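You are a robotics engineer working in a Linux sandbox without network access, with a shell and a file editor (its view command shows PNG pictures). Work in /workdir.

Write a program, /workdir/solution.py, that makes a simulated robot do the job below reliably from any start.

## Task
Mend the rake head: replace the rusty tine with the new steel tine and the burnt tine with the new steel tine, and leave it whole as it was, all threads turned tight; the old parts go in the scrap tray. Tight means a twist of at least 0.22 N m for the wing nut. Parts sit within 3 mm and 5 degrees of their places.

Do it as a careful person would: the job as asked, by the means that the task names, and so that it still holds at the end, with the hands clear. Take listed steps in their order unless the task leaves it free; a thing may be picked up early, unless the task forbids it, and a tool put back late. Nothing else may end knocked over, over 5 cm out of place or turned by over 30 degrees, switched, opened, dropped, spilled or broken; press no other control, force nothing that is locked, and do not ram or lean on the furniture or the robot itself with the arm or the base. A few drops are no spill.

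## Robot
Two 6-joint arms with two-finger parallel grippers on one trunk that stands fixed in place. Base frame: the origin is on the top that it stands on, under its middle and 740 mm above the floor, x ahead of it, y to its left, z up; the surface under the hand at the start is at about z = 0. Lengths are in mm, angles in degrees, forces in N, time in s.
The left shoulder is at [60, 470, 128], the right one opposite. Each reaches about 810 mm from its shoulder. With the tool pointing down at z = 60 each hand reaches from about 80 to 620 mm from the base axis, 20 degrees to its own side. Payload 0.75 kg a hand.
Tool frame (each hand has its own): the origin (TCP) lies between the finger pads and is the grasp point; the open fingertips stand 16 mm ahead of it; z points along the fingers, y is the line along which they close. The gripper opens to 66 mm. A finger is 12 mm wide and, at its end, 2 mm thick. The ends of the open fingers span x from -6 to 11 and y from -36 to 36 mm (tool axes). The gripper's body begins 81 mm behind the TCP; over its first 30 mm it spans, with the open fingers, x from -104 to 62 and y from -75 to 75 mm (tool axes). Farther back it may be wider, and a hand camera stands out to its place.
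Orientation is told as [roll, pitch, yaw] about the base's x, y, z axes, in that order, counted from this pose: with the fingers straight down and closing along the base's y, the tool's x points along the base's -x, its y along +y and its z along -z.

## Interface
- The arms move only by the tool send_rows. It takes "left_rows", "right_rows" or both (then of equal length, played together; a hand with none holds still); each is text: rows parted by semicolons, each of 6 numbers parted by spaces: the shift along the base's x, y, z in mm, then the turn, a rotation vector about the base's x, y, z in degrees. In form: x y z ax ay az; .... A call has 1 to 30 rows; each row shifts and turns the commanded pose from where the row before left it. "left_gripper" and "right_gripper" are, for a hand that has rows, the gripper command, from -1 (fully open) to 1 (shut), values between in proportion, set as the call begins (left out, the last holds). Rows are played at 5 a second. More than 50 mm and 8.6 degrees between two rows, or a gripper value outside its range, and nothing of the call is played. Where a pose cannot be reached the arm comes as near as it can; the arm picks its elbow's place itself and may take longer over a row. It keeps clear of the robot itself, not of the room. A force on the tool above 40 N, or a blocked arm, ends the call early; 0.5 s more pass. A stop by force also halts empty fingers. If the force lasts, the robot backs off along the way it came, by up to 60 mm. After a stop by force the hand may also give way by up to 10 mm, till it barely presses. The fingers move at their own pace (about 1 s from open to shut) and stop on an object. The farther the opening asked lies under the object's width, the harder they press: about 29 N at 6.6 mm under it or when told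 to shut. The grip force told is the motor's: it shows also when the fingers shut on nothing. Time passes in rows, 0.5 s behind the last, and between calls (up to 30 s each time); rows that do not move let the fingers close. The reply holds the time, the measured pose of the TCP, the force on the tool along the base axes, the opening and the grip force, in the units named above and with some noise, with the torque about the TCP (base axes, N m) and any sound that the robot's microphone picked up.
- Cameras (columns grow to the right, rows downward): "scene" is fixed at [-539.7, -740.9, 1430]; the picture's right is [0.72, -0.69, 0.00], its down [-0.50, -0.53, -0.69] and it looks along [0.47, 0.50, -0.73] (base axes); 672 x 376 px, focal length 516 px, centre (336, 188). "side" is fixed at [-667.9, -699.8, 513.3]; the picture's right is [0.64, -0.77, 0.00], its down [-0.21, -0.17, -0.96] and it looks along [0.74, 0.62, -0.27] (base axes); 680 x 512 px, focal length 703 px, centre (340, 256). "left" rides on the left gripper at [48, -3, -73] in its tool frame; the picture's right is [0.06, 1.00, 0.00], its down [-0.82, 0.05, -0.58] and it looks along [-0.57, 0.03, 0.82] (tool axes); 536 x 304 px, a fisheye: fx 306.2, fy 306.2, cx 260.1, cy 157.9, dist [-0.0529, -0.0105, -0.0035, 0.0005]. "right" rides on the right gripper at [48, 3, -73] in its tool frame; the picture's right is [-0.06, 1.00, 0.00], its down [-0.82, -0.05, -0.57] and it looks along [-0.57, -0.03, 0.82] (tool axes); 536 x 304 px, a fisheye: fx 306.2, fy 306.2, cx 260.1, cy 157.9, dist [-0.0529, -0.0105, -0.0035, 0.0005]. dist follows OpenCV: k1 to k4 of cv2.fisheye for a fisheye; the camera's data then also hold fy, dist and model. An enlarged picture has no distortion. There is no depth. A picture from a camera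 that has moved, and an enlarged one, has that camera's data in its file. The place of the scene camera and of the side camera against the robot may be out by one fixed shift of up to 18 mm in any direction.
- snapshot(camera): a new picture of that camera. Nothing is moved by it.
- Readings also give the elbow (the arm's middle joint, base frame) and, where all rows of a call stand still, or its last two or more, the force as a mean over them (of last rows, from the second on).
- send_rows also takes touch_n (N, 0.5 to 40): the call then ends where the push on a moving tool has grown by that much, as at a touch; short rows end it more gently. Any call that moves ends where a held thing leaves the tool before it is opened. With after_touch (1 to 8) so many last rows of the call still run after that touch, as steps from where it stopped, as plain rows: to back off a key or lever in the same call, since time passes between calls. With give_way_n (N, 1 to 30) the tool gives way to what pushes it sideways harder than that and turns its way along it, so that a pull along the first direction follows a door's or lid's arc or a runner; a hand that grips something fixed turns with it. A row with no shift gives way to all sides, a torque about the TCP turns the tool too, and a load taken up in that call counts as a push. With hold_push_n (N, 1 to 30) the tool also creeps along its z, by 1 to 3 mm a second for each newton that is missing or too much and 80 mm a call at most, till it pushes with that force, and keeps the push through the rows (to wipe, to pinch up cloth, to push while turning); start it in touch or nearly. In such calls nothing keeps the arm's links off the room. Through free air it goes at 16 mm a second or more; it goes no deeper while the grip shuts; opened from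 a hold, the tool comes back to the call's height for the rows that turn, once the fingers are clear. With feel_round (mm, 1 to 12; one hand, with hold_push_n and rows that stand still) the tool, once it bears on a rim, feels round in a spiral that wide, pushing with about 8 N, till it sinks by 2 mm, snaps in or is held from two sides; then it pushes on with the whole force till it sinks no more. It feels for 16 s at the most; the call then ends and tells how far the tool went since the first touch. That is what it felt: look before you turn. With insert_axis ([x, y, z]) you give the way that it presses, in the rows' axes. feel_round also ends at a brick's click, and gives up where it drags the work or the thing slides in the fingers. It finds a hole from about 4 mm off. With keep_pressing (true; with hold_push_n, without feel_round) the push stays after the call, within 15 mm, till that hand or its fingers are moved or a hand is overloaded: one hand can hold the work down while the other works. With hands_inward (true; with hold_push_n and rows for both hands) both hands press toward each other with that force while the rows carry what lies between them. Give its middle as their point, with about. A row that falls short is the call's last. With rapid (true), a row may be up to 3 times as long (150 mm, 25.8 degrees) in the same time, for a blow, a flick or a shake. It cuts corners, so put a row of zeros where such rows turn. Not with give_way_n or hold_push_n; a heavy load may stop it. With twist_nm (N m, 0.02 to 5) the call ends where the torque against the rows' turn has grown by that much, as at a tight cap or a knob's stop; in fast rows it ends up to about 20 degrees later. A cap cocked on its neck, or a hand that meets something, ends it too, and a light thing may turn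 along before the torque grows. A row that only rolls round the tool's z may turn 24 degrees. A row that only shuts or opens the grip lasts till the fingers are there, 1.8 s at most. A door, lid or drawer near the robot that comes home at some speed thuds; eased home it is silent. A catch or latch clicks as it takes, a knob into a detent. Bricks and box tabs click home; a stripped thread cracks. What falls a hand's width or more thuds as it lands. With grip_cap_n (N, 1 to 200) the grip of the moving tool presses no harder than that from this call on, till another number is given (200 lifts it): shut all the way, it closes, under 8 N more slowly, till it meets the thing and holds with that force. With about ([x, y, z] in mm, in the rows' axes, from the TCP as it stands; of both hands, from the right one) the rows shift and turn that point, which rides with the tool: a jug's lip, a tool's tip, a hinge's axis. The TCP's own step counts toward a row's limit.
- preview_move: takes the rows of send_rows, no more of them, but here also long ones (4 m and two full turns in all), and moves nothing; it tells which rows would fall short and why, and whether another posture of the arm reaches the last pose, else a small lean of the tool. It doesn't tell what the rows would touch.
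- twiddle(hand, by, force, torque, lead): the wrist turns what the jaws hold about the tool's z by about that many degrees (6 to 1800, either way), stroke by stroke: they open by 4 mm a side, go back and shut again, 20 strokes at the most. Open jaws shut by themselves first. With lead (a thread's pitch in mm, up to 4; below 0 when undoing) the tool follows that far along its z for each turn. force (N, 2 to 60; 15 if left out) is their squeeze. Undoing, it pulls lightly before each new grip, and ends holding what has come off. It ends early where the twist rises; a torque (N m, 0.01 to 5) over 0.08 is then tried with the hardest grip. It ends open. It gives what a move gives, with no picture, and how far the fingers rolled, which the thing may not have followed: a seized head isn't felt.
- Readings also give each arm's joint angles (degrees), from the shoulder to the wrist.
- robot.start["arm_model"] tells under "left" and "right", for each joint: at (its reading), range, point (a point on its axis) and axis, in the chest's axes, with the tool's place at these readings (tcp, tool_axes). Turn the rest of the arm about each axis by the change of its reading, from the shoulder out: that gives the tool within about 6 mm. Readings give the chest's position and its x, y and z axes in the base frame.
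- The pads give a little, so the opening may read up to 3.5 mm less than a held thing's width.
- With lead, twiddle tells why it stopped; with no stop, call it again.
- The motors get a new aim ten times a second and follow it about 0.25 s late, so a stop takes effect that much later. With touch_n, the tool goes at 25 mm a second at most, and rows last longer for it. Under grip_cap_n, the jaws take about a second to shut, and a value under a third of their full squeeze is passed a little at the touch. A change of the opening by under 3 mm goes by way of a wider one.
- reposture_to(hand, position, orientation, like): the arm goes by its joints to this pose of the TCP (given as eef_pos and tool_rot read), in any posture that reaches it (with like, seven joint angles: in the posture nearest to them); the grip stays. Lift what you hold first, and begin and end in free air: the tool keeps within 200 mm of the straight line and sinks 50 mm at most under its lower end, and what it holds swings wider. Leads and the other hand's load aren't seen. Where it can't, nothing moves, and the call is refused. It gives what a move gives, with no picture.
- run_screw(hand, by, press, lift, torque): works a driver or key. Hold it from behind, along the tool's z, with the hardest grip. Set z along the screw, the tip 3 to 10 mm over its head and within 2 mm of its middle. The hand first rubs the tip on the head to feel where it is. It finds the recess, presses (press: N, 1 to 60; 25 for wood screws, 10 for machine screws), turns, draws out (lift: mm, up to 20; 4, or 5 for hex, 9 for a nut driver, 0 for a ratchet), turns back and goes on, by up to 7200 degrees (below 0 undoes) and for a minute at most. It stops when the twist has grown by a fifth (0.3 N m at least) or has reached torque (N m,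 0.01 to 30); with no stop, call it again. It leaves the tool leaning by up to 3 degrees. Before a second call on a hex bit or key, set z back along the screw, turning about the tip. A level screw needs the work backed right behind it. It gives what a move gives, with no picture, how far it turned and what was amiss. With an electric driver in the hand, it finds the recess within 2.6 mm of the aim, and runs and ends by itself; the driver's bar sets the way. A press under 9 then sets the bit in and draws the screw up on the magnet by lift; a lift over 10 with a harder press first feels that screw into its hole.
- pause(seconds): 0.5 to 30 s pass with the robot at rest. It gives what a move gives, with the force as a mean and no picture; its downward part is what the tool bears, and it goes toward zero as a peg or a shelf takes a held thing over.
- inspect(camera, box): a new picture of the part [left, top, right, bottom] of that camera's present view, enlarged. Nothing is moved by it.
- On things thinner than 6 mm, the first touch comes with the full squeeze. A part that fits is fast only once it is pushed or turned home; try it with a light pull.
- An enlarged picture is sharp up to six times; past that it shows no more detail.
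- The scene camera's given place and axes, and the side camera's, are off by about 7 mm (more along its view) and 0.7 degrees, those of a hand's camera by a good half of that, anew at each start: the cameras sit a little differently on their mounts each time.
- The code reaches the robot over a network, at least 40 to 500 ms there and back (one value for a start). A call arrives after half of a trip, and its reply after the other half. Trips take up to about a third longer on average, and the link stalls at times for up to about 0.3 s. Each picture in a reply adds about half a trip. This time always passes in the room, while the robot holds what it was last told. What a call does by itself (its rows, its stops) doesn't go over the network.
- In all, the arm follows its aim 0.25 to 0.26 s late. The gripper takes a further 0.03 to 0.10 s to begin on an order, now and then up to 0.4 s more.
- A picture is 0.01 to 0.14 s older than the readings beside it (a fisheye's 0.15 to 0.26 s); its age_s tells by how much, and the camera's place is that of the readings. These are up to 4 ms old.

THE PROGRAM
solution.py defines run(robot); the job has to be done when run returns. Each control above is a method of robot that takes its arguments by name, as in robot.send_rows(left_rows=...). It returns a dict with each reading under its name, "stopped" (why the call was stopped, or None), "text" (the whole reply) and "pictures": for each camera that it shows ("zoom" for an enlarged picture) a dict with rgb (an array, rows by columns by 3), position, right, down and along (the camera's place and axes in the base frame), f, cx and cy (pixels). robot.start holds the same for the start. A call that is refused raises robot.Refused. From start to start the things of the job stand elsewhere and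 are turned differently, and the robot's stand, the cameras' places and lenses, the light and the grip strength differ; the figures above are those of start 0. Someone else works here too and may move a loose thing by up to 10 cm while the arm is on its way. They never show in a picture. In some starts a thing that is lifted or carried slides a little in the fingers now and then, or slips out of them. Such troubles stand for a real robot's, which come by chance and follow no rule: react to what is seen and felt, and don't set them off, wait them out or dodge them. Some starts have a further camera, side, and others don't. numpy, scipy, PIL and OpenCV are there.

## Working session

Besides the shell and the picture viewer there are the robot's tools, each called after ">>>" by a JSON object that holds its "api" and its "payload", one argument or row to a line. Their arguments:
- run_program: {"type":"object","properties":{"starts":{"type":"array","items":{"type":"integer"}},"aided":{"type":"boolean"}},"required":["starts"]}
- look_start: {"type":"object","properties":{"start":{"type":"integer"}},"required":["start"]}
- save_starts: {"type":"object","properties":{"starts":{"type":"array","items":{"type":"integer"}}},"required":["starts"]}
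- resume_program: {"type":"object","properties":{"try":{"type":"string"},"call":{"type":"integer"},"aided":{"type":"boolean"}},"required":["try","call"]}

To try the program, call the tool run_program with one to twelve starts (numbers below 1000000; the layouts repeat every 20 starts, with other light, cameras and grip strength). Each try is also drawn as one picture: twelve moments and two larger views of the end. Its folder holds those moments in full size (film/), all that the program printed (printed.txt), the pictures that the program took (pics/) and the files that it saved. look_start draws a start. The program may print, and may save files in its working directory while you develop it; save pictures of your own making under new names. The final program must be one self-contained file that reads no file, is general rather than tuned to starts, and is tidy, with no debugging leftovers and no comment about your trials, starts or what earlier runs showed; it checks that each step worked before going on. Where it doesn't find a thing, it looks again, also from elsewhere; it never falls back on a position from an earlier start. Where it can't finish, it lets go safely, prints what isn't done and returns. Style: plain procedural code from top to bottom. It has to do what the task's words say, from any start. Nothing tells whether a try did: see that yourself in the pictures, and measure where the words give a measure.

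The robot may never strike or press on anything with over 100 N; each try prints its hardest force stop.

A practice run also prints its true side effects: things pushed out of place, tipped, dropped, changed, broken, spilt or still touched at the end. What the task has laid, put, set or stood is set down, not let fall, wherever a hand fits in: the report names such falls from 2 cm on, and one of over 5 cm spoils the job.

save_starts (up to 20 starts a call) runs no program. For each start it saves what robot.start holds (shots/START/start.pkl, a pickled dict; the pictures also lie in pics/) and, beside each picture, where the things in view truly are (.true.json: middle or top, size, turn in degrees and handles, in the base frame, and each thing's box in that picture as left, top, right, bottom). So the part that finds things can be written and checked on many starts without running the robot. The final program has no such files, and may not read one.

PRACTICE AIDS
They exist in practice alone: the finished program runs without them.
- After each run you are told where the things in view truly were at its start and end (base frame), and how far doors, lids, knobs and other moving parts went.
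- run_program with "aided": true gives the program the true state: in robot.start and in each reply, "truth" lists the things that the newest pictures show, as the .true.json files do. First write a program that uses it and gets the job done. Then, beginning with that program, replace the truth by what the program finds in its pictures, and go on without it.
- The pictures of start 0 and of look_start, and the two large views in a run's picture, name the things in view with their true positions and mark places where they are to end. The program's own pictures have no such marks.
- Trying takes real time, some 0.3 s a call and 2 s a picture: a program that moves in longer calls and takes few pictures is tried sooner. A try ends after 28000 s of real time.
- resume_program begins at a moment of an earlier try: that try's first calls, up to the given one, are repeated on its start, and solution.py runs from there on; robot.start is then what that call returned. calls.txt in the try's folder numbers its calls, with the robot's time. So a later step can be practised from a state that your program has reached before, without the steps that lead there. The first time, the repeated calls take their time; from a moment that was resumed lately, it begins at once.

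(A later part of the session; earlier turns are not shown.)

```bash
cd /workdir; cat src/a_base.py src/e_bearings.py
```

```text
"""Mends the rake head: wing nuts off, keeper strip off, two tines changed, strip on, nuts tight.

Lengths are in mm, angles in degrees, poses are 4 x 4 matrices in the base frame. One Kalman filter
holds the errors of the joint readings, the cameras' mounts and the poses of all things. It is fed
by the edges that the hand cameras see, and every move is made in its corrected coordinates.
"""
from contextlib import suppress

import cv2
import numpy as np
from scipy.linalg import block_diag
from scipy.ndimage import gaussian_filter1d
from scipy.spatial.transform import Rotation

HANDS = ('left', 'right')
JOINTS = [0, 1, 3, 4, 5, 6]
RAD = np.pi / 180
UP = np.array([0., 0., 1.])
DOWN = np.diag([-1., 1., -1.])

WORLD = {}  # the robot, its last reading, and the filter's state and covariance
ARM = {}    # for each hand: its model, angles, commanded pose and friction
THING = {}  # for each thing: its shape, what carries it, its pose on that, its slot in the state


# ---------------------------------------------------------------- geometry

def rot(vector):
    return cv2.Rodrigues(np.asarray(vector, float) * RAD)[0]


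def rotvec(rotation):
    return Rotation.from_matrix(rotation).as_rotvec(degrees=True)


def frame(position=(0, 0, 0), rotation=np.eye(3)):
    pose = np.eye(4)
    pose[:3, :3], pose[:3, 3] = rotation, position
    return pose


def apply(pose, points):
    return np.asarray(points, float) @ pose[:3, :3].T + pose[:3, 3]


def inverse(pose):
    return frame(-pose[:3, 3] @ pose[:3, :3], pose[:3, :3].T)


def skew(v):
    return np.array([[0, -v[2], v[1]], [v[2], 0, -v[0]], [-v[1], v[0], 0]])


def norm(vectors):
    return np.linalg.norm(vectors, axis=-1)


def unit(vectors):
    return vectors / (norm(vectors)[..., None] + 1e-9)


def squared_up(rotation):
    u, _, v = np.linalg.svd(rotation)
    return u @ v


def yaw_of(pose):
    """The heading of a pose, read from its y axis so that it suits things and hands alike."""
    return np.arctan2(-pose[0, 1], pose[1, 1]) / RAD


def tilt_of(pose):
    return np.arccos(np.clip(pose[2, 2], -1, 1)) / RAD


def upright(position, yaw=0.):
    return frame(position, rot(UP * yaw))


def raised(pose, height):
    return frame(UP * height) @ pose


def backed(pose, distance):
    """A pose of the tool, drawn back along its fingers."""
    return pose @ frame(-UP * distance)


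def gap(pose, goal):
    """The shift and the turn that lead from a pose to a goal."""
    return np.r_[goal[:3, 3] - pose[:3, 3], rotvec(goal[:3, :3] @ pose[:3, :3].T)]


# ---------------------------------------------------------------- getting one's bearings

def side_of(hand):
    return np.sign(ARM[hand]['points'][0][1])


def other(hand):
    return HANDS[1 - HANDS.index(hand)]


def nearest_hand(point):
    return min(HANDS, key=lambda hand: norm((point - ARM[hand]['points'][0])[:2]))


def on_rake(y, z):
    return apply(pose_of('rake'), (0, y, z))


def pointing_down(position, yaw=0., lean=0.):
    """A pose of the tool; its wrist may lean to the camera's side."""
    return upright(position, yaw) @ frame(rotation=rot((0, -lean, 0)) @ DOWN)


def heading(direction):
    return np.arctan2(direction[1], direction[0]) / RAD


def stand_aside(hand):
    if norm(gap(pose_of(hand), resting_pose(hand))[:3]) > 30:
        travel(hand, resting_pose(hand))


def lookouts(hand):
    """Views of the table from one high place after another."""
    for x, y, yaw in ((235, 230, 0), (235, 120, 0), (260, 400, 0), (280, 300, -90), (280, 250, 90), (330, 250, 180)):
        stand_aside(other(hand))
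        travel(hand, pointing_down((x, y * side_of(hand), 315), yaw * side_of(hand)))
        yield take(hand)


def look_down_on(hand, point, height, yaw=0):
    """A picture from above a point, or from as near to that as the hand gets."""
    stand_aside(other(hand))
    places = table_grid(height, 20).reshape(-1, 3)
    poses = (pointing_down(place, yaw) for place in places[norm(places - point + rot(UP * yaw) @ (25, 0, 0)).argsort()])
    travel(hand, next(pose for pose in poses if room_at(hand, pose, ()) > 20 and posture_for(hand, raised(pose, 10)) is not None))
    return look(hand)


def find_rake(view):
    """Finds the whole rake on its stand in a hand's picture, and with it the errors of that hand."""
    before, seen = memory(), search(view, 'stand', STAND, np.arange(-180, 180, 3))
    if seen is not None and 'stand' not in THING:
        note('stand', STAND, None, seen, [50, 50, 0, 0, 0, 20])
        note('rake', RAKE, 'stand', frame(), [.7, .7, .1, 0, 0, .1])
        note('strip', STRIP, 'rake', frame(UP * STRIP_SEAT), [.4, .4, .1, 0, 0, .1])
        for y in STUDS:
            note(('nut', y), NUT, 'rake', frame((0, y, NUT_SEAT)), [0, 0, .3, 0, 0, 0])
    if seen is not None and best_fit(view, ['stand', 'rake', 'strip'], [seen @ frame((0, y, 0)) for y in (0, -16, 16, -32, 32)]):
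        return True
    recall(before)
    return False


def find_block(view):
    before, seen = memory(), search(view, 'block', BLOCK, np.arange(-45, 45, 6))
    if seen is not None:
        note('block', BLOCK, None, seen, [50, 50, 0, 0, 0, 90])
        if best_fit(view, ['block'], [seen @ upright((0, 0, 0), yaw) for yaw in (0, 90, -15, 15, 75, 105)]):
            return True
    recall(before)
    return False


def find_tray(view):
    seen = search(view, 'tray', TRAY, np.arange(-45, 45, 5))
    if seen is not None:
        note('tray', TRAY, None, seen)
    return seen is not None


def find_others(view):
    """Looks for the tray and the block of new tines, as far as they are still missing; returns whether both are known."""
    return all(['tray' in THING or find_tray(view), 'block' in THING or find_block(view)])


def survey():
    """Finds the rake with each hand's camera, and the tray and the block with either."""
    for hand in HANDS:
        view = next((view for view in lookouts(hand) if find_fingers(view) and find_rake(view)), None)
        require(view, 'the %s hand does not see the rake' % hand)
        known = find_others(view)
    for hand in HANDS:
        known = known or any(fit(view, ['stand', 'rake', 'strip']) and find_others(view) for view in lookouts(hand))
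    require(known, 'the scrap tray or the new tines are not to be seen')


def views_round(point):
    """Pictures of a point, of what is before and behind it, and then of the whole table."""
    nearest = nearest_hand(point)
    for ahead in (-40, -165, 85):
        yield look_down_on(nearest, point + (ahead, 0, 0), 290)
    for hand in (nearest, other(nearest)):
        for view in lookouts(hand):
            fit(view, ['stand', 'rake'])
            yield view


def examine(point, yaw, form, tint):
    """The pose of a part that lies near a point, as a picture from right above shows it; or None."""
    hand = nearest_hand(point)
    view = look_down_on(hand, point - rot(UP * yaw) @ (25, 0, 0), max(220, point[2] + 130), yaw)
    for score, place in streaks(view, form, tint):
        if score > .42 and norm(place[:3, 3] - point) < 50:
            closer = take(hand, place[:3, 3], 3 * form['footprint'][1] + 30)
            pose = spot(closer, dict(form, shows=.49), [place @ rest for rest in form['rests']], [3, 3, 3, 3, 3, 6], enough=1)
            if pose is not None:
                return pose
    return None


def leads(form, tint, last):
    """Points at which a lost part may lie, with the heading from which each shows: first where it was, then what pictures hint at."""
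    if last[2] < 40:
        yield last * [1, 1, 0], 0
    for view in views_round(last):
        yaw = yaw_of(pose_of(view['hand']))
        hints = [(score - norm((place[:3, 3] - last)[:2]) / 1000, place[:3, 3]) for score, place in streaks(view, form, tint)]
        for score, point in sorted(hints, key=lambda hint: -hint[0])[:3]:
            if score > .2:
                yield point, yaw


def find_again(name, tint, seats):
    """Finds a lost nut or tine: in the seat (carrier, poses, floor) that it was over, or lying somewhere."""
    form, last, examined = THING[name]['shape'], pose_of(name)[:3, 3], []
    grip(66, *HANDS)
    for on, poses, floor in seats:
        place = (pose_of(on) @ poses[0])[:3, 3]
        if norm((place - last)[:2]) < 20:
            hand = nearest_hand(place)
            look_down_on(hand, place, 235)
            view = take(hand, place)
            pose = spot(view, form, [pose_of(on) @ pose for pose in poses], [2.5, 2.5, 1, 1.5, 1.5, 10], floor)
            if pose is not None:
                seen = inverse(pose_of(on)) @ pose
                return note(name, form, on, upright((*poses[0][:2, 3], seen[2, 3]), yaw_of(seen)))
    for point, yaw in leads(form, tint, last):
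        if all(norm(point - before) > 25 or abs(yaw - way) > 45 for before, way in examined):
            examined.append((point, yaw))
            pose = examine(point, yaw, form, tint)
            if pose is not None and sum(norm(pose[:3, 3] - find) < 25 for find in WORLD['finds']) < 4:
                WORLD['finds'].append(pose[:3, 3])
                return put(name, None, pose)
    require(False, 'a part is nowhere to be seen')


# ---------------------------------------------------------------- holding things

PINCH = np.array([2.8, 0, 11])  # the point of the tool at which the very tips of the fingers hold a thing
LEANS = (0, 25, 45)             # at which a hand may come at a loose part


def opening_of(hand):
    return reading_of(hand, 'gripper_width')


def holds(hand, form):
    return abs(opening_of(hand) - form['grip']) < 2.8 and gripping(hand)


def carried_by(hand):
    return [name for name, thing in THING.items() if thing['on'] == hand and 'grip' in thing['shape']]


def expect(name, seen, complaint):
    """Gives a thing up for lost unless it was seen."""
    if not seen:
        lose(name)
    require(seen, complaint)


def pitch_of(held):
    """The lean of the tool at which a part that it holds like this stands upright."""
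    return np.arctan2(-held[0, 2], -held[2, 2]) / RAD


def pitched(pose, height, pitches):
    """A held part's pose, and that pose as it would be after swinging about the line between the jaws."""
    pivot = apply(pose, UP * height)
    return [frame(pivot, rot((0, pitch, 0))) @ frame(-pivot) @ pose for pitch in pitches]


def in_hand(hand, name):
    return inverse(pose_of(hand)) @ pose_of(name)


def carried_to(hand, name, goal):
    """The tool's pose that puts the thing in the hand at a goal."""
    return goal @ inverse(in_hand(hand, name))


def nearest_pose(hand, poses):
    return min(poses, key=lambda pose: norm(gap(pose_of(hand), pose)[3:]))


def room_at(hand, pose, leave_out):
    """How far a hand and its load would be from all things at a pose."""
    bodies = obstacles(hand, [*leave_out, other(hand) + ' body', other(hand) + ' fingers'])
    return distance_to(bodies, apply(pose, load_of(hand))).min()


def best_pose(hand, poses, leave_out=(), clear=40):
    """Of some poses for the tool, the one with room round it for which the wrist rolls least, or None."""
    ranked = [(min(20, room_at(hand, pose, leave_out)) - abs(angles[5]) / 90, k) for k, pose in enumerate(poses)
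              if (angles := posture_for(hand, pose)) is not None and posture_for(hand, backed(pose, clear)) is not None]
    return poses[max(ranked)[1]] if ranked else None


def choose_grasp(hands, groups, opening, leave_out=()):
    """A hand and a grasp not yet tried: from the first group of grasps with room, else the roomiest of all; or None."""
    grip(opening, *hands)
    room = lambda hand, grasp: min(room_at(hand, pose, leave_out) for pose in (raised(grasp, 4), backed(grasp, 30), backed(grasp, 60)))
    fresh = lambda hand, grasp: all(by != hand or norm(gap(grasp, tried)) > 15 for by, tried in WORLD['grasps'])
    usable = lambda hand, group: [grasp for grasp in group if fresh(hand, grasp) and room(hand, grasp) > 1.5]
    options = [(hand, grasp) for hand in hands for group in groups
               if (grasp := best_pose(hand, usable(hand, group), leave_out, 110)) is not None]
    if not options:
        return None
    WORLD['grasps'].append(max(options, key=lambda option: min(5, room(*option))))
    return WORLD['grasps'][-1]


def grasp_for(hands, name, groups, opening):
    """The hand and the grasp for a loose part. One that has none, or was missed twice, is fished out instead."""
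    misses = sum(norm(gap(groups[0][0], tried)[:3]) < 25 for _, tried in WORLD['grasps'])
    choice = misses < 2 and choose_grasp(hands, groups, opening, [name])
    if not choice:
        fish_out(name)
    require(choice, 'a part had to be moved into the open')
    return choice


def close_on(hand, name, held):
    """Shuts the jaws on a part that is then held at this pose."""
    grip(0, hand)
    expect(name, holds(hand, THING[name]['shape']), 'the jaws missed a part')
    note(name, THING[name]['shape'], hand, held)
    WORLD.update(finds=[], grasps=[])


def pinches(name, waist, yaw, lean, slant=0, aside=0):
    """The two poses of the tool with the fingertips on either side of a lying part."""
    pose = pose_of(name)
    place = *apply(pose, UP * waist)[:2], lowest(THING[name]['shape'], pose) + 6.5 + (abs(lean) + abs(slant)) / 16
    return [pointing_down(place, heading(pose[:, 2]) + yaw + flip, lean) @ frame(rotation=rot((slant, 0, 0))) @ frame((0, aside, 0) - PINCH)
            for flip in (0, 180)]


def fish_out(name):
    """Takes a part in any way for which there is room, and puts it down in the open."""
    pose, waists = pose_of(name), THING[name]['shape']['waists']
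    wide = lambda *yaws: [pinches(name, waist, yaw, lean, 0, aside)
                          for yaw in yaws for lean in (*LEANS, -25) for waist in waists for aside in (0, 16, -16)]
    slanted = [pinches(name, waist, 0, lean, slant) for waist in waists for slant in (18, -18, 30, -30) for lean in (0, 25, -25)]
    choice = choose_grasp(HANDS, wide(0, 30, -30), 54) or choose_grasp(HANDS, slanted, 20) or choose_grasp(HANDS, wide(60, -60), 54)
    expect(name, choice, 'a part lies out of reach')
    hand, grasp = choice
    stand_aside(other(hand))
    travel(hand, backed(grasp, 50))
    expect(name, see(look(hand), name, [pose], [3, 3, 3, 3, 3, 6]), 'a part is not where it lay')
    grasp = frame(gap(pose, pose_of(name))[:3] * [1, 1, 0]) @ grasp
    settle({hand: backed(grasp, 22)}, PINCH, 1.2)
    move({hand: grasp}, speed=4)
    grip(0, hand)
    put(name, hand, pose)
    move({hand: backed(pose_of(hand), 70)}, speed=7)
    if opening_of(hand) > 3:
        lower_and_release(hand)
    lose(name)


def lower_and_release(hand):
    """Puts whatever a hand has got hold of in an unknown way down on the table."""
    place = parking_place(hand, pose_of(hand)[:3, 3])
    tool = best_pose(hand, [pointing_down(place + UP * 20, yaw) for yaw in range(0, 360, 30)], clear=110)
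    require(tool is not None, 'there is no room to put a part down')
    travel(hand, raised(tool, 110))
    move({hand: tool}, speed=5, touch_n=15)
    grip(66, hand)


def parking_place(hand, near):
    """A spot of the table before the rake with room for a part and, higher up, for the hand."""
    bodies = [*obstacles(hand, [other(hand) + ' body', other(hand) + ' fingers']), (inverse(strip_place()), STRIP['boxes'])]
    places = table_grid(0, 15).reshape(-1, 3)
    span = norm((places - ARM[hand]['points'][0])[:, :2])
    places = places[(span > 215) & (span < 470) & (places[:, 0] > 40) & (places[:, 0] < pose_of('stand')[0, 3] - 60)
                    & (np.abs(places[:, 1]) < 400)]
    room = np.minimum(distance_to(bodies, places) - 55, distance_to(bodies, places + UP * 125) - 125).clip(max=0)
    return places[(room - .02 * norm(places - near)).argmax()]


def strip_place():
    """Where the keeper strip is to lie meanwhile: alongside the rake and midway between the arms."""
    stand = pose_of('stand')
    return upright(apply(stand, (-125, inverse(stand)[1, 3], 0)), yaw_of(stand))
```

```bash
cd /workdir; cat src/h_tines.py
```

```text
# ---------------------------------------------------------------- the tines

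TINE_OPEN = 28
TINE_RISE = TINE_LENGTH - HEAD_HEIGHT  # how far a seated tine rises before its tip is out
NECK = 5                               # how far below its top a tine is held
BLOCK_HEADS = [(x, y, 127) for x in (-25, 25) for y in (-28, 28)]
BLOCK_TOP = 72


def tine_yaw(hand):
    """The heading with the fingers on either side of the row of studs, and the camera toward the shoulder."""
    return yaw_of(pose_of('rake')) - 90 * side_of(hand)


def tine_grasp(hand, head, lean):
    return pointing_down(head - UP * (5.5 - lean / 16), tine_yaw(hand), lean) @ frame(-PINCH)


def lean_at(hand, y):
    """The least lean with which a hand reaches high enough to draw a tine through a hole of the rake."""
    top = on_rake(y, STRIP_SEAT + TINE_RISE + 16)
    return next((lean for lean in range(0, 46, 2) if posture_for(hand, tine_grasp(hand, top, lean)) is not None), 90)


def head_colours():
    """The colour of each tine's head, from the picture that sees it from most nearly above."""
    best = {y: (0, None) for y in TINE_HOLES}
    disc = np.array([[(x, y, 0) for x in range(-3, 4)] for y in range(-3, 4)])
    for hand in HANDS:
        view = look_down_on(hand, on_rake(100 * side_of(hand), 0), 250)
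        for y in TINE_HOLES:
            pixels = project(view, on_rake(y, STRIP_SEAT) + disc)
            steepness = unit(view['pose'][:3, 3] - on_rake(y, STRIP_SEAT))[2]
            if (pixels > 0).all() and (pixels < view['size'] - 1).all() and steepness > best[y][0]:
                best[y] = steepness, np.median(sample(view['rgb'], pixels), (0, 1))
    return {y: colour for y, (_, colour) in best.items() if colour is not None}


def find_bad_tines():
    """Notes the rusty tine and the burnt one; returns their holes."""
    colours = head_colours()
    brightness = {y: colour.mean() for y, colour in colours.items()}
    redness = {y: chroma(colour) @ (1, -1) for y, colour in colours.items()}
    burnt = min(colours, key=brightness.get)
    rusty = max((y for y in colours if y != burnt), key=redness.get)
    require(brightness[burnt] < .7 * np.median(list(brightness.values()))
            and redness[rusty] > np.median(list(redness.values())) + .25, 'the bad tines cannot be told from the good')
    note('rusty tine', TINE, 'rake', frame((0, rusty, STRIP_SEAT)))
    note('burnt tine', TINE, 'rake', frame((0, burnt, STRIP_SEAT)))
    return rusty, burnt


def see_held_tine(hand, name, floor=-1):
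    """Finds how a tine hangs in the jaws; returns the picture. A slant that takes its tip out of view is kept as noted."""
    view, before = take(hand, apply(pose_of(hand), PINCH + UP * 35), 200), THING[name]['pose']
    swings = [*np.arange(-16, 25, 8) - pitch_of(before)] + [0] * int(not -20 < pitch_of(before) < 45)
    guesses = [pose_of(hand) @ pose for pose in pitched(before, -NECK, swings)]
    require(holds(hand, TINE) and see(view, name, guesses, [1.2, .4, 1.8, .8, 2.5, 0], floor, 1), 'a tine does not show in the jaws')
    held = THING[name]['pose']
    if 20 < pitch_of(held) < pitch_of(before):
        THING[name]['pose'] = pitched(held, -NECK, [pitch_of(before) - pitch_of(held)])[0]
    return view


def see_standing_tine(view, name):
    """A tine may lean in the block; in the rake it stands true and tells the filter where that is."""
    if whereabouts(name) == 'rake':
        return anchor(view, name, TINE, (0, 0, 0), BEAM_TOP - 1)
    return see(view, name, [pose_of(name)], [2, 2, 0, 2.5, 2.5, 0], BLOCK_TOP)


def see_lying_tine(view, name, spread=2.5):
    pose = pose_of(name)
    return see(view, name, [pose @ frame(UP * shift) for shift in (0, -spread * 2, spread * 2)], [spread] * 3 + [3, 3, 0])


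def find_tine(name):
    if whereabouts(name) == 'lost':
        seats = [('rake', [frame((0, y, STRIP_SEAT))], BEAM_TOP - 1) for y in TINE_HOLES]
        seats += [('block', [frame(head)], BLOCK_TOP) for head in BLOCK_HEADS]
        find_again(name, {'rusty tine': RUST, 'burnt tine': SOOT}.get(name, STEEL), seats)


def choose_new_tine(hand, name):
    """Notes one of the tines that stand in the block."""
    loosen('block', [2, 2, 0, 0, 0, 1])
    view = look_down_on(hand, pose_of('block')[:3, 3], 235)
    if view['share'].get('block', 0) < .45:
        require(any(find_block(view) for view in views_round(pose_of('block')[:3, 3])), 'the new tines are not to be seen')
        view = look_down_on(hand, pose_of('block')[:3, 3], 235)
    pose = spot(view, TINE, [pose_of('block') @ frame(head) for head in BLOCK_HEADS], [2.5, 2.5, 0, 2.5, 2.5, 0], BLOCK_TOP)
    note(name, TINE, 'block', frame() if pose is None else inverse(pose_of('block')) @ pose)
    expect(name, pose is not None, 'there is no new tine in the block')


def draw_tine(hand, name, lean):
    """Grips the head of a standing tine and draws it straight up out of its hole."""
    require(lean < 90, 'a tine is out of reach')
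    grasp, in_rake = lambda: tine_grasp(hand, pose_of(name)[:3, 3], lean), whereabouts(name) == 'rake'
    stand_aside(other(hand))
    travel(hand, raised(grasp(), 45), **jaws(TINE_OPEN, hand))
    seen = see_standing_tine(look(hand), name)
    settle({hand: raised(grasp(), 18)}, PINCH, 1.2)
    expect(name, see_standing_tine(look(hand), name) or seen, 'a tine is not where it was')
    require(not move({hand: grasp()}, speed=6, free=True), 'a hand met something at a tine')
    settle({hand: grasp()}, PINCH, .8)
    close_on(hand, name, inverse(grasp()) @ upright(pose_of(name)[:3, 3], tine_yaw(hand)))
    goal = raised(pose_of(hand), TINE_RISE + 14 if in_rake else 55)
    for _ in range(3):
        if pose_of(hand)[2, 3] < goal[2, 3] - 5:
            move({hand: goal}, speed=7)
    require(holds(hand, TINE) and pose_of(hand)[2, 3] > goal[2, 3] - 8, 'a tine does not come out')
    if in_rake:
        loosen('rake', [.5, .5, .05, 0, 0, .1])
        move({hand: frame(pose_of('rake')[:3, 0] * -70) @ goal})


def lying_grasps(name):
    neck, way = apply(pose_of(name), -UP * NECK) + UP, heading(pose_of(name)[:, 2])
    return [pointing_down(neck, way + flip, lean) @ frame(-PINCH) for lean in LEANS for flip in (0, 180)]


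def pick_up_tine(hands, name):
    """Takes a lying tine by its head, with the first of these hands if that can be."""
    hand, first = grasp_for(hands, name, np.reshape(lying_grasps(name), (-1, 2, 4, 4)), TINE_OPEN)
    grasp = lambda height: backed(nearest_pose(hand, lying_grasps(name)), height)
    stand_aside(other(hand))
    travel(hand, backed(first, 60))
    for height in (24, 7):
        expect(name, see_lying_tine(look(hand), name), 'a tine is not where it lay')
        settle({hand: grasp(height)}, PINCH, 1)
    move({hand: grasp(0)}, speed=3)
    pitch = pitch_of(inverse(grasp(0)) @ pose_of(name))
    close_on(hand, name, frame(PINCH, rot((0, pitch, 0)) @ DOWN) @ frame(UP * NECK))
    move({hand: backed(pose_of(hand), 110)}, speed=10)
    see_held_tine(hand, name)


def straighten_tine(hand, name, lean):
    """Pushes a tine's shaft against the side of the beam, till it has turned in the jaws and is upright at this lean."""
    held = THING[name]['pose']
    slant, pivot = np.clip(pitch_of(held) - lean, -35, 35), apply(held, -UP * NECK)
    ways = [[pose_of('rake') @ pointing_down((side * away, y, BEAM_TOP + 38), 90 - 90 * side * np.sign(slant), lean + more) @ frame(-pivot)
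             for away, more in ((115, slant), (25, slant), (19, 0), (60, 0))]
            for side, across in ((-1, 100), (-1, 60), (1, 140)) for y in (across, -across)]
    ways = [way for way in ways if all(posture_for(hand, raised(pose, 20)) is not None for pose in way)]
    start = best_pose(hand, [way[0] for way in ways])
    require(start is not None, 'there is no way to set a tine straight')
    travel(hand, start)
    move(*[{hand: pose} for pose in next(way for way in ways if way[0] is start)[1:]], speed=7)
    THING[name]['pose'] = pitched(held, -NECK, [lean - pitch_of(held)])[0]
    lift(50, hand)
    see_held_tine(hand, name)


def arc_down(name, place):
    """The upright tool's poses in which a tine, its tip on a surface, turns in the jaws till it lies along a place's x."""
    held, length = THING[name]['pose'], TINE_LENGTH - NECK
    way = -1 if pitch_of(held) < -10 else 1
    return [place @ frame((length * np.sin(slant) - 52 * way, 0, length * np.cos(slant)), DOWN) @ frame(-apply(held, -UP * NECK))
            for slant in np.linspace(np.clip(pitch_of(held), -86, 86), 86 * way, 9) * RAD]


def bring_tine_over(hand, name, places, leave_out=()):
    """Takes the tine in the hand to the best of some places for laying it down; returns that and a picture from there."""
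    ends = [raised(arc_down(name, place)[-1], 110) for place in places]
    end = best_pose(hand, ends, leave_out)
    require(end is not None, 'there is no way to lay a tine down')
    place = next(place for place, pose in zip(places, ends) if pose is end)
    travel(hand, raised(arc_down(name, place)[0], 55))
    view = look(hand)
    see_held_tine(hand, name)
    return place, view


def lay_tine_down(hand, name, place):
    """Stands the tine's tip on the surface, lowers its head and lets go; returns a picture from above."""
    arc = arc_down(name, place)
    require(not move({hand: raised(arc[0], 12)}, free=True), 'a tine was stopped on its way')
    move({hand: raised(arc[0], -press_depth(hand))}, speed=3)
    offset = np.clip(pose_of(hand)[2, 3] - arc[0][2, 3], -4, 6) - 1
    move(*[{hand: raised(pose, offset)} for pose in arc[1:]], speed=7)
    require(holds(hand, TINE), 'a tine has left the jaws')
    head = apply(pose_of(name), -UP * NECK)
    way = np.sign((head - place[:3, 3]) @ place[:3, 0])
    grip(TINE_OPEN, hand)
    put(name, None, frame((*head[:2], place[2, 3] + 6.7), place[:3, :3] @ rot((0, 87.5 * way, 0))) @ frame(UP * NECK))
    lift(60, hand)
    return look_down_on(hand, place[:3, 3], 200)


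def lay_tine_aside(hand, name):
    place = parking_place(hand, np.array([100., 0, 0]))
    place = bring_tine_over(hand, name, [upright(place, yaw) for yaw in (90, -90)])[0]
    expect(name, see_lying_tine(lay_tine_down(hand, name, place), name, 4), 'a tine does not lie where it was put')


def fetch_tine(hand, name, lean):
    """Gets a tine into a hand from wherever it is."""
    if whereabouts(name) in ('rake', 'block'):
        draw_tine(hand, name, lean_at(hand, THING[name]['pose'][1, 3]) if whereabouts(name) == 'rake' else lean)
    if whereabouts(name) == 'table':
        pick_up_tine([hand, other(hand)], name)
    if whereabouts(name) == other(hand) or abs(pitch_of(THING[name]['pose'])) > 100:
        lay_tine_aside(whereabouts(name), name)
        pick_up_tine([hand], name)


def see_tray():
    """Finds the tray anew; if it is not where it was thought to be, a second look from right above it follows."""
    for _ in range(2):
        before = pose_of('tray')[:3, 3]
        require(any(map(find_tray, views_round(before))), 'the scrap tray is not to be seen')
        if norm(pose_of('tray')[:3, 3] - before) < 15:
            break


def tray_in_place(view, least):
    rim = [(x, y, 16) for x in range(-64, 65, 4) for y in range(-68, 69, 4) if max(abs(x), abs(y) - 4) > 52]
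    return share_in(view, RED, apply(pose_of('tray'), rim)) > least


def in_tray(name):
    ends = apply(inverse(pose_of('tray')) @ pose_of(name), [(0, 0, 0), (0, 0, -TINE_LENGTH)])
    return whereabouts(name) in ('table', 'tray') and np.abs(ends[:, :2]).max() < 80 and ends[:, 2].max() < 30


def scrap_tine(name, aside):
    """Lays an old tine in the scrap tray, so far aside from its middle."""
    see_tray()
    find_tine(name)
    if not in_tray(name):
        hand = nearest_hand(pose_of('tray')[:3, 3])
        fetch_tine(hand, name, 0)
        see_held_tine(hand, name)
        places = [pose_of('tray') @ upright((aside, 0, TRAY_FLOOR), yaw) for yaw in (90, -90)]
        place, view = bring_tine_over(hand, name, places, ['tray'])
        require(tray_in_place(view, .84), 'the scrap tray is not where it was')
        view = lay_tine_down(hand, name, place)
        expect(name, tray_in_place(view, .7) and see_lying_tine(view, name, 4) and in_tray(name), 'an old tine does not lie in the tray')
    put(name, 'tray', pose_of(name))


def insert_tine(hand, name, y):
    """Threads the tine in the hand through a hole of the rake, seats it and lets go."""
    at = lambda x, rise: {hand: carried_to(hand, name, upright(apply(pose_of('rake'), (x, y, STRIP_SEAT + rise)), tine_yaw(hand)))}
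    tip = lambda: apply(THING[name]['pose'], -UP * TINE_LENGTH)
    swung = lambda held: abs(pitch_of(THING[name]['pose']) - pitch_of(held))
    stand_aside(other(hand))
    if pitch_of(THING[name]['pose']) > 22 or posture_for(hand, at(0, TINE_RISE + 13)[hand]) is None:
        straighten_tine(hand, name, lean_at(hand, y) + 2)
    travel(hand, at(-55, TINE_RISE + 13)[hand])
    for _ in range(5):
        require(not move(at(-11, TINE_RISE + 12), free=True), 'a new tine was stopped on its way')
        look(hand)
        before = THING[name]['pose']
        view = see_held_tine(hand, name)
        if swung(before) > 3:
            continue
        require(anchor(view, 'rake', BEAM_HOLE, (0, y, BEAM_TOP)), 'the empty hole does not show')
        settle(at(0, TINE_RISE + 5), tip(), .6)
        move(plumb(at(0, TINE_RISE - 9 - press_depth(hand))), speed=3)
        before, sunk = THING[name]['pose'], apply(pose_of(hand), tip()) - on_rake(y, BEAM_TOP)
        see_held_tine(hand, name, BEAM_TOP)
        if sunk[2] < -5 and norm(sunk[:2]) < 4 and swung(before) < 15:
            THING[name]['pose'] = before
            break
        lift(25, hand, speed=6)
    else:
        require(False, 'a new tine does not go into its hole')
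    move(at(0, -press_depth(hand)), speed=7)
    require(holds(hand, TINE) and pose_of(name)[2, 3] < on_rake(y, STRIP_SEAT + 8)[2], 'a new tine does not go home')
    grip(TINE_OPEN, hand)
    note(name, TINE, 'rake', frame((0, y, STRIP_SEAT)))
    lift(45, hand)
    expect(name, see_standing_tine(look(hand), name), 'a new tine does not show in its hole')


def fit_tine(hand, name, y):
    """Puts a new tine into a hole of the rake."""
    if name not in THING:
        choose_new_tine(hand, name)
    find_tine(name)
    if whereabouts(name) != 'rake' or THING[name]['pose'][1, 3] != y:
        fetch_tine(hand, name, lean_at(hand, y))
        insert_tine(hand, name, y)
```

```bash
cd /workdir; cat src/c_sight.py
```

```text
# ---------------------------------------------------------------- pictures

def lens_of(picture):
    return dict(f=picture['f'], centre=np.array([picture['cx'], picture['cy']]) - .5, dist=picture.get('dist'),
                size=np.array(picture['rgb'].shape[1::-1]))


def fisheye(angle, k):
    s = angle * angle
    return 1 + s * (k[0] + s * (k[1] + s * (k[2] + s * k[3])))


def project(view, points):
    q = apply(inverse(view['pose']), points)
    if view['dist'] is None:
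        scale = 1 / np.maximum(q[..., 2], 1e-3)
    else:
        radius = norm(q[..., :2]) + 1e-9
        angle = np.arctan2(radius, q[..., 2])
        scale = np.where(angle < 1.35, angle * fisheye(angle, view['dist']), 100) / radius
    return q[..., :2] * (scale * view['f'])[..., None] + view['centre']


def rays(view, pixels):
    plane = (pixels - view['centre']) / view['f']
    if view['dist'] is not None:
        radius = angle = norm(plane) + 1e-9
        for _ in range(6):
            angle = np.minimum(radius / fisheye(angle, view['dist']), 1.5)
        plane = plane * (np.tan(angle) / radius)[..., None]
    return unit(np.concatenate([plane, np.ones_like(plane[..., :1])], -1)) @ view['pose'][:3, :3].T


def sample(image, pixels):
    """The image at a two-dimensional array of pixel places; zero outside of it."""
    return cv2.remap(image, np.clip(pixels, -9, 9999).astype(np.float32), None, cv2.INTER_LINEAR)


def chroma(rgb):
    level = np.log(rgb + 6)
    return level[..., ::2] - level[..., 1:2]


def features(rgb):
    return np.concatenate([np.log(rgb.mean(-1, keepdims=True) + 20), chroma(rgb)], -1)


def view_of(hand, picture):
    set_read_pose(hand, camera_pose(picture) @ inverse(ARM[hand]['mount']), ARM[hand]['angles'])
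    return dict(lens_of(picture), hand=hand, rgb=picture['rgb'].astype(np.float32), pose=pose_of(hand + ' camera'))


def take(hand, around=None, width=170):
    """A new picture from a hand: the whole view, or so many pixels round a point, enlarged."""
    if around is None:
        return view_of(hand, WORLD['robot'].snapshot(camera=hand)['pictures'][hand])
    lens = dict(ARM[hand]['lens'], pose=pose_of(hand + ' camera'))
    corner = np.clip(project(lens, around) - width / 2, 0, lens['size'] - width).astype(int).tolist()
    box = corner + [corner[0] + width, corner[1] + width]
    return view_of(hand, WORLD['robot'].inspect(camera=hand, box=box)['pictures']['zoom'])


# ---------------------------------------------------------------- fitting the shapes to their edges

def solids(leave_out=()):
    """The boxes of the things, each lot with the transform that leads into its frame."""
    return {name: (inverse(pose_of(name)), thing['shape']['boxes'])
            for name, thing in THING.items() if len(thing['shape']['boxes']) and name not in leave_out and 'lost' not in thing}


def cast(bodies, origin, directions):
    """How far each ray goes among the bodies, the colour that it meets, and whether that faces up."""
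    reach = np.where(directions[:, 2] < -1e-3, -origin[2] / np.minimum(directions[:, 2], -1e-3), np.inf)
    colour, level = np.where(reach < 900, TABLE, UNKNOWN), np.ones(len(reach), bool)
    for into, boxes in bodies:
        local = (directions @ into[:3, :3].T + 1e-9)[:, None]
        low, high = ((boxes[:, k::2] - apply(into, origin)) / local for k in (1, 2))
        faces, leave = np.minimum(low, high), np.maximum(low, high).min(-1)
        hits = np.where((leave > faces.max(-1)) & (faces.max(-1) > 0), faces.max(-1), np.inf)
        nearer, box = hits.min(1) < reach, hits.argmin(1)
        colour = np.where(nearer, boxes[box, 0].astype(int), colour)
        level = np.where(nearer, faces[np.arange(len(box)), box].argmax(-1) == 2, level)
        reach = np.minimum(reach, hits.min(1))
    return reach, colour, level


def visible_edges(view, name, bodies):
    """The edge samples of a thing that should show, with the change of colour expected across each.

    Side faces take on the colour of what is near them, so they count against the table only.
    """
    pose, eye = pose_of(name), view['pose'][:3, 3]
    edges = THING[name]['shape'].get('tips', THING[name]['shape']['edges'])
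    local, along, brightness = edges[:, :3], edges[:, 3:6] @ pose[:3, :3].T, edges[:, 6]
    points = apply(pose, local)
    pixels, distance = project(view, points), norm(points - eye)
    tangent = project(view, points + along / 2) - pixels
    keep = (pixels > 4).all(1) & (pixels < view['size'] - 5).all(1) & (norm(tangent) > .1 * view['f'] / distance)
    local, points, pixels, distance, brightness, tangent = (
        a[keep] for a in (local, points, pixels, distance, brightness, unit(tangent)))
    normal = tangent[:, ::-1] * [1, -1]
    others = [body for other, body in bodies.items() if other != name]
    by_colour = brightness == 0
    keep = cast(others, eye, unit(points - eye))[0] > distance - .5
    keep &= ~by_colour | (cast(bodies.values(), eye, unit(points - eye))[0] > distance - .3)
    _, (far_a, a, b, far_b), level = zip(*(cast(bodies.values(), eye, rays(view, pixels + normal * s)) for s in (-3, -.3, .3, 3)))
    keep &= ~by_colour | ((a != b) & (a != UNKNOWN) & (b != UNKNOWN) & (a == far_a) & (b == far_b)
                          & ((a == TABLE) | (b == TABLE) | (level[1] & level[2])))
    change = np.column_stack([brightness, (CHROMA[b] - CHROMA[a]) * by_colour[:, None]])
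    return [a[keep] for a in (local, pixels, tangent, normal, change)]


def match_edges(view, pixels, tangent, normal, change, reach):
    """Where each edge really lies, sought along its normal, and whether it was found."""
    steps = np.arange(-np.ceil(reach.max()) - 5, np.ceil(reach.max()) + 5.1, .5)
    line = pixels[:, None] + steps[None, :, None] * normal[:, None]
    profile = sum(sample(view['rgb'], line + k * tangent[:, None]) for k in (-1, 0, 1)) / 3
    smooth = gaussian_filter1d(profile, 1.5, axis=1)
    feature = features(smooth)
    rise, way = feature[:, 8:] - feature[:, :-8], unit(change)
    strength = (rise * way[:, None]).sum(-1) - .7 * np.abs(np.cross(rise, way[:, None])[..., 0])
    strength = strength / norm(change)[:, None]
    score = np.tanh(strength) * np.exp(-.3 * (steps[4:-4] / reach[:, None]) ** 2)
    best = np.where(np.abs(steps[4:-4]) <= reach[:, None], score, -1).argmax(1).clip(2, len(steps) - 11)
    rows = np.arange(len(best))
    window = profile[rows[:, None], best[:, None] + np.arange(-2, 11)]
    a, b = window[:, :2].mean(1), window[:, -2:].mean(1)
    by_colour = change[:, 0] == 0
    axis = unit(np.where(by_colour[:, None], unit(b) - unit(a), b - a))
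    contrast = ((b - a) * axis).sum(1)
    share = (((window - a[:, None]) * axis[:, None]).sum(-1) / np.maximum(contrast, 1e-3)[:, None]).clip(-.1, 1.1)
    offset = steps[best + 4] + (.5 - share.mean(1)) * 6.5
    found = (strength[rows, best] > .3) & (contrast > 4) & (~by_colour | (np.minimum(a.max(1), b.max(1)) > 35))
    return pixels + normal * offset[:, None], found


def linearise(view, name, local, normal):
    """The pixels of a thing's points, and how each number of the state moves them along the normals."""
    view['pose'], camera_effect = locate(view['hand'] + ' camera')
    pose, effect = locate(name)
    points = apply(pose, local)
    pixels = project(view, points)
    slope = np.column_stack([((project(view, points + step / 100) - pixels) * normal).sum(1) * 100
                             for step in np.eye(3)])
    return pixels, np.hstack([slope, np.cross(points, slope) * RAD]) @ (effect - camera_effect), norm(slope)


def gain(slopes, weights):
    """The Kalman gain for measurements with these slopes and weights."""
    cov = WORLD['cov']
    return np.linalg.solve(np.eye(len(cov)) + cov @ ((slopes.T * weights) @ slopes), cov) @ (slopes.T * weights)


def learn(slopes, errors, weights):
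    factor = gain(slopes, weights)
    cov = WORLD['cov'] - factor @ slopes @ WORLD['cov']
    WORLD.update(state=WORLD['state'] + factor @ errors, cov=(cov + cov.T) / 2)


def fit(view, names, needed=()):
    """Fits the named things to a picture. It is undone unless the needed ones were seen well.

    The errors along one edge go together, so the filter is told to grow less sure than their number suggests.
    """
    prior, share = WORLD['state'].copy(), {}
    for narrowing in (1, .6, .35, .2, .1, 0):
        view['pose'], bodies, matches = pose_of(view['hand'] + ' camera'), solids([view['hand'] + ' body', 'trunk']), {}
        for name in names:
            local, pixels, tangent, normal, change = visible_edges(view, name, bodies)
            if len(local) >= 8:
                slopes = linearise(view, name, local, normal)[1]
                spread = np.sqrt(((slopes @ WORLD['cov']) * slopes).sum(1).clip(0))
                reach = 3 + narrowing * np.minimum(3 * spread, 45)
                seen, found = match_edges(view, pixels, tangent, normal, change, reach)
                matches[name] = local, normal, seen, found, reach
        for softness in (2, 3, 4, 6) if matches else ():
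            parts = []
            for name, (local, normal, seen, found, reach) in matches.items():
                pixels, slopes, scale = linearise(view, name, local, normal)
                error, noise = ((seen - pixels) * normal).sum(1), np.hypot(.4, .15 * scale)
                width = np.maximum(reach / softness, 2 * noise)
                parts.append((slopes, error, found / (1 + (error / width) ** 2) ** 2 / (.4 * noise * width)))
                share[name] = np.mean(found & (np.abs(error) < 2 * noise))
            slopes, errors, weights = (np.concatenate(part) for part in zip(*parts))
            WORLD['state'] = prior + gain(slopes, weights) @ (errors + slopes @ (WORLD['state'] - prior))
    view.update(share=share, matches=matches)
    good = bool(matches) and all(name in matches and share[name] > .45 for name in needed)
    if good:
        learn(slopes, 0 * errors, weights / 12)
    else:
        WORLD['state'] = prior
    view['pose'] = pose_of(view['hand'] + ' camera')
    return good


def beside_fingers(view):
    """1 where a picture is clear of the hand's own fingers, else 0."""
    grid = np.stack(np.meshgrid(*[np.arange(1.5, size, 4) for size in view['size']]), -1)
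    reach, colour, _ = cast([solids()[view['hand'] + ' fingers']], view['pose'][:3, 3], rays(view, grid.reshape(-1, 2)))
    clear = ((colour != UNKNOWN) | (reach > 150)).reshape(grid.shape[:2]).astype(np.float32)
    return cv2.resize(cv2.erode(clear, np.ones((3, 3))), view['size'].tolist())


def pinpoint(view, form, start, spread, floor):
    """How well a small part's contour meets a picture, and at which pose within a spread round a start.

    Whatever of it is below the floor is taken as hidden.
    """
    contour, spread = form['contour'], np.array(spread, float)
    eye, draw = view['pose'][:3, 3], np.random.default_rng(0)
    scale = view['f'] / norm(start[:3, 3] - eye)
    clear = 1 if gripping(view['hand']) else beside_fingers(view)[..., None]
    mean, width, shown = np.zeros(6), np.eye(6), 0.
    for blur in np.geomspace(.55 * scale, 1, 7).clip(1):
        image = features(cv2.GaussianBlur(view['rgb'], None, blur))
        slopes = [cv2.Sobel(image, -1, *way) * clear * blur / 8 for way in ((1, 0), (0, 1))]
        pose = start @ frame((mean * spread)[:3], rot((mean * spread)[3:]))
        points = apply(pose, contour[:, :3])
        facing = (contour[:, 6:9] @ pose[:3, :3].T * unit(eye - points)).sum(1)
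        pixels = project(view, points)
        tangent = project(view, points + contour[:, 3:6] @ pose[:3, :3].T / 2) - pixels
        keep = (facing > contour[:, 9]) & (facing < contour[:, 10]) & (points[:, 2] > floor)
        keep &= (pixels > 2).all(1) & (pixels < view['size'] - 3).all(1)
        if keep.sum() < 12:
            return 0., start
        weight, (tx, ty) = norm(tangent[keep]), unit(tangent[keep]).T[..., None]
        trials = mean + draw.normal(size=(1200, 6)) @ width.T
        turns = Rotation.from_rotvec((trials * spread)[:, 3:], degrees=True).as_matrix()
        places = project(view, apply(start, contour[keep, :3] @ turns.swapaxes(1, 2) + (trials * spread)[:, None, :3]))
        gx, gy = (sample(slope, places) for slope in slopes)
        strength = (norm(gx * ty - gy * tx) - norm(gx * tx + gy * ty)).clip(0)
        scores = strength / (strength + .04) @ weight / weight.sum()
        best = np.argsort(.002 * (trials ** 2).sum(1) - scores)[:40]
        width = np.linalg.cholesky(1.2 * np.cov(trials[best].T) + .1 * width @ width.T)
        mean, shown = trials[best].mean(0), scores[best].mean()
    return shown, start @ frame((mean * spread)[:3], rot((mean * spread)[3:]))


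def unsunk(view, form, pose):
    """A part's pose, drawn toward the eye if it would else be sunk in the table."""
    sight = view['pose'][:3, 3] - pose[:3, 3]
    return frame(sight / sight[2] * max(0, -1 - lowest(form, pose))) @ pose


def spot(view, form, guesses, spread, floor=-1, enough=.52):
    """The pose at which a picture shows a small part, sought from one guess after another; or None."""
    score, pose = form['shows'], None
    for guess in guesses:
        score, pose = max((score, pose), pinpoint(view, form, guess, spread, floor), key=lambda trial: trial[0])
        if score > enough:
            break
    return None if pose is None else unsunk(view, form, pose)


def see(view, name, guesses, spread, floor=-1, enough=.52):
    """Spots a part and notes it where it shows, on the same carrier; returns whether it does."""
    pose = spot(view, THING[name]['shape'], guesses, spread, floor, enough)
    if pose is not None:
        put(name, THING[name]['on'], pose)
    return pose is not None


def confirm(view, name, point, seen, depth=np.inf):
    """Tells the filter where a point of a thing shows: well across the line of sight, to within a depth along it."""
    pose, effect = locate(name)
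    axes = np.linalg.svd([seen - view['pose'][:3, 3]])[2]
    error = axes @ (seen - apply(pose, point))
    unsettle(view['hand'], .7 * norm(error[1:]))
    learn(axes @ jacobian(effect - locate(view['hand'] + ' camera')[1], seen)[:3], error, 1 / np.square([depth, .2, .2]))
    view['pose'] = pose_of(view['hand'] + ' camera')


def anchor(view, name, form, point, floor=-1):
    """Spots a stud, a hole or a head at a point of a thing and tells the filter; returns whether it shows."""
    pose = spot(view, form, [pose_of(name) @ frame(point)], [2.5, 2.5, 0, 0, 0, 0], floor)
    if pose is not None:
        confirm(view, name, point, pose[:3, 3])
    return pose is not None


def look(hand, needed=()):
    """Takes a picture and fits the wooden parts and the open fingers; view['good'] tells if the needed ones showed."""
    view, names = take(hand), [name for name in solids() if len(THING[name]['shape']['edges'])]
    view['good'] = fit(view, names + [hand + ' fingers'] * (not gripping(hand)), needed)
    return view


# ---------------------------------------------------------------- finding things from afar

def colour_map(view, colour):
    """1 where a picture has the colour, -1 where it has another, 0 where it is too dark or the fingers hide it."""
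    rgb = cv2.GaussianBlur(view['rgb'], None, 1)
    nearest = norm(chroma(rgb)[:, :, None] - CHROMA).argmin(-1)
    same = np.isin(nearest, {BROWN: [TAN, BROWN], RED: [RED, PINK]}.get(colour, colour))
    return np.where(rgb.max(-1) < 45, 0, 2 * same - 1).astype(np.float32) * beside_fingers(view)


def share_in(view, colour, points):
    """The share of these points that have a colour, of those that show."""
    evidence = sample(colour_map(view, colour), project(view, points)[None])
    return (evidence > .5).sum() / max((np.abs(evidence) > .5).sum(), len(points) / 5)


def table_grid(height, step):
    x, y = np.meshgrid(np.arange(0, 600, step), np.arange(-700, 700, step), indexing='ij')
    return np.stack([x, y, np.full(x.shape, float(height))], -1)


def distance_to(bodies, points):
    """How far each point is from the nearest of the bodies."""
    least = np.full(points.shape[:-1], np.inf)
    for into, boxes in bodies:
        local = apply(into, points)[..., None, :]
        least = np.minimum(least, norm(np.maximum(boxes[:, 1::2] - local, local - boxes[:, 2::2]).clip(0)).min(-1))
    return least


def stencil(x0, x1, y0, y1, yaw, step, fringe, rim):
    """The weights that average a map of the table over a turned rectangle, over a ring round that, and over its two ends."""
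    half = int(np.hypot(max(-x0, x1), max(-y0, y1)) + rim + 2) // step
    cells = np.stack(np.meshgrid(*[np.arange(-half, half + 1) * step] * 2, [0], indexing='ij'), -1)[:, :, 0]
    local = (cells @ rot(UP * yaw))[..., :2]
    outside = np.maximum(np.array([x0, y0]) - local, local - [x1, y1])
    ring = (outside.max(-1) > fringe) & (outside.max(-1) < rim)
    return [(part / part.sum()).astype(np.float32) for part in (outside.max(-1) < 0, ring, ring & (outside[..., 0] < 0))]


def averaged(evidence, weights):
    return cv2.filter2D(evidence, -1, weights, borderType=cv2.BORDER_CONSTANT)


def search(view, name, form, yaws, step=4):
    """The upright pose on the table at which a shape's patches best meet a picture's colours, or None."""
    places = table_grid(0, step)
    scores = np.zeros((len(yaws), *places.shape[:2]), np.float32)
    others = solids([n for n in THING if carrier_of(n) in (name, *HANDS)])
    for weight, (colour, x0, x1, y0, y1, height) in zip((1, .25), form['patches']):
        evidence = sample(colour_map(view, colour), project(view, table_grid(height, step)))
        for score, yaw in zip(scores, yaws):
            inner, ring, _ = stencil(x0, x1, y0, y1, yaw, step, step, 18)
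            score += weight * averaged(evidence, inner - .7 * ring)
    scores[:, distance_to(others.values(), places) < 25] = -1
    turn, i, j = np.unravel_index(scores.argmax(), scores.shape)
    return upright(places[i, j], yaws[turn]) if scores.max() > form['shows'] else None


def standing_out(view, tint):
    """From 0 to 1, how clearly each pixel shows something small of a tint."""
    rgb, (mean, spread, mixes) = cv2.GaussianBlur(view['rgb'], None, .8), tint
    disc = cv2.getStructuringElement(cv2.MORPH_ELLIPSE, (27, 27))
    level = np.pad((np.log(rgb + 10) @ mixes.T).min(-1), 27, 'edge')
    contrast = cv2.morphologyEx(level, cv2.MORPH_TOPHAT, disc)[27:-27, 27:-27]
    return ((contrast / .3 - .25).clip(0, 1) * (norm((features(rgb) - mean) / spread) < 1.3)).astype(np.float32)


def surfaces(view):
    """The height of the plain, level surface that each pixel should show, or -99."""
    grid = np.stack(np.meshgrid(*[np.arange(.5, size, 2) for size in view['size']]), -1)
    directions, eye, near = rays(view, grid.reshape(-1, 2)), view['pose'][:3, 3], np.ones((3, 3))
    reach, colour, level = cast(solids([view['hand'] + ' body']).values(), eye, directions)
    heights = np.where(level & (colour != UNKNOWN), eye[2] + reach.clip(max=999) * directions[:, 2], -99).reshape(grid.shape[:2])
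    heights[cv2.morphologyEx(heights, cv2.MORPH_GRADIENT, near) > 3] = -99
    return np.where(beside_fingers(view) > .5, cv2.resize(heights, view['size'].tolist(), interpolation=cv2.INTER_NEAREST), -99)


def streaks(view, form, tint):
    """Score and upright pose of each spot where something of a part's size and tint lies alone on a level surface.

    Slanting views don't count, nor does what is beyond the stand; the tray's label would pass for steel.
    """
    evidence, heights, (wide, long, fringe) = standing_out(view, tint), surfaces(view), form['footprint']
    yaws = np.arange(0, 180, 270 // long)
    stencils = [stencil(-wide - .5, wide + .5, -long, long, yaw, 2, fringe, fringe + 8) for yaw in yaws]
    for level in (4, NUT_SEAT):
        places = table_grid(level + 6, 2)[:int(pose_of('stand')[0, 3] + 150) // 2, 70:-70]
        pixels, there = project(view, places), np.abs(heights - level) < 15
        on_level, anywhere = sample(evidence * there, pixels), sample(evidence, pixels)
        scores = np.array([averaged(on_level, inner) - averaged(anywhere, 1.5 * ring + .6 * ends) for inner, ring, ends in stencils])
        best = scores.max(0) * (unit(view['pose'][:3, 3] - places)[..., 2] > .62)
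        best *= tint is not STEEL or np.abs(apply(inverse(pose_of('tray')), places)[..., :2]).max(-1) > 115
        while best.max() > .3:
            peak = np.unravel_index(best.argmax(), best.shape)
            away = norm(np.argwhere(there)[:, ::-1] - pixels[peak])
            height = np.median(heights[there][away < away.min() + 8])
            yield best[peak], upright((*places[peak][:2], height), yaws[scores[:, peak[0], peak[1]].argmax()])
            best[norm(places - places[peak]) < 45] = 0


def carrier_of(name):
    """The hand or the thing on the table that a thing rests on in the end."""
    return name if name in HANDS or THING[name]['on'] is None else carrier_of(THING[name]['on'])


def sighted(view, name, seen):
    """Tells the filter that a picture shows a thing at about this place and heading."""
    pose, effect = locate(name)
    slopes = jacobian(effect - locate(view['hand'] + ' camera')[1], pose[:3, 3])[[0, 1, 5]]
    learn(slopes, gap(pose, seen)[[0, 1, 5]], 1 / np.square([6, 6, 2]))
    view['pose'] = pose_of(view['hand'] + ' camera')


def find_fingers(view):
    """Finds where a camera really sits on its hand, from the dark tips of the fingers; returns whether they show."""
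    before, name, slot = memory(), view['hand'] + ' fingers', THING[view['hand'] + ' mount']['slot'][:3]
    local, _, _, normal, change = visible_edges(view, name, {})
    grid = np.meshgrid(np.arange(-14, 14, .8), np.arange(-14, 14, .8), np.arange(-24, 24, 2))
    shifts = np.stack(grid, -1).reshape(-1, 3) @ ARM[view['hand']]['mount'][:3, :3].T
    pixels = project(view, apply(pose_of(name), local - shifts[:, None]))
    level = features(cv2.GaussianBlur(view['rgb'], None, 1))[..., 0]
    rise = (sample(level, pixels + 2 * normal) - sample(level, pixels - 2 * normal)) / change[:, 0]
    learn(np.eye(len(WORLD['state']))[slot], shifts[np.tanh(rise).mean(1).argmax()], np.full(3, 2.))
    if fit(view, [name], [name]) and view['share'][name] > .75:
        return True
    recall(before)
    return False


def best_fit(view, names, guesses):
    """Fits things from each of several guesses at the first one's pose; keeps the best, if any is good."""
    before = memory()
    score, belief = .6, before
    for guess in guesses:
        sighted(view, names[0], guess)
        if fit(view, names, names[:1]) and view['share'][names[0]] > score:
            score, belief = view['share'][names[0]], memory()
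        recall(before)
        if score > .88:
            break
    recall(belief)
    view['pose'] = pose_of(view['hand'] + ' camera')
    return belief is not before
```

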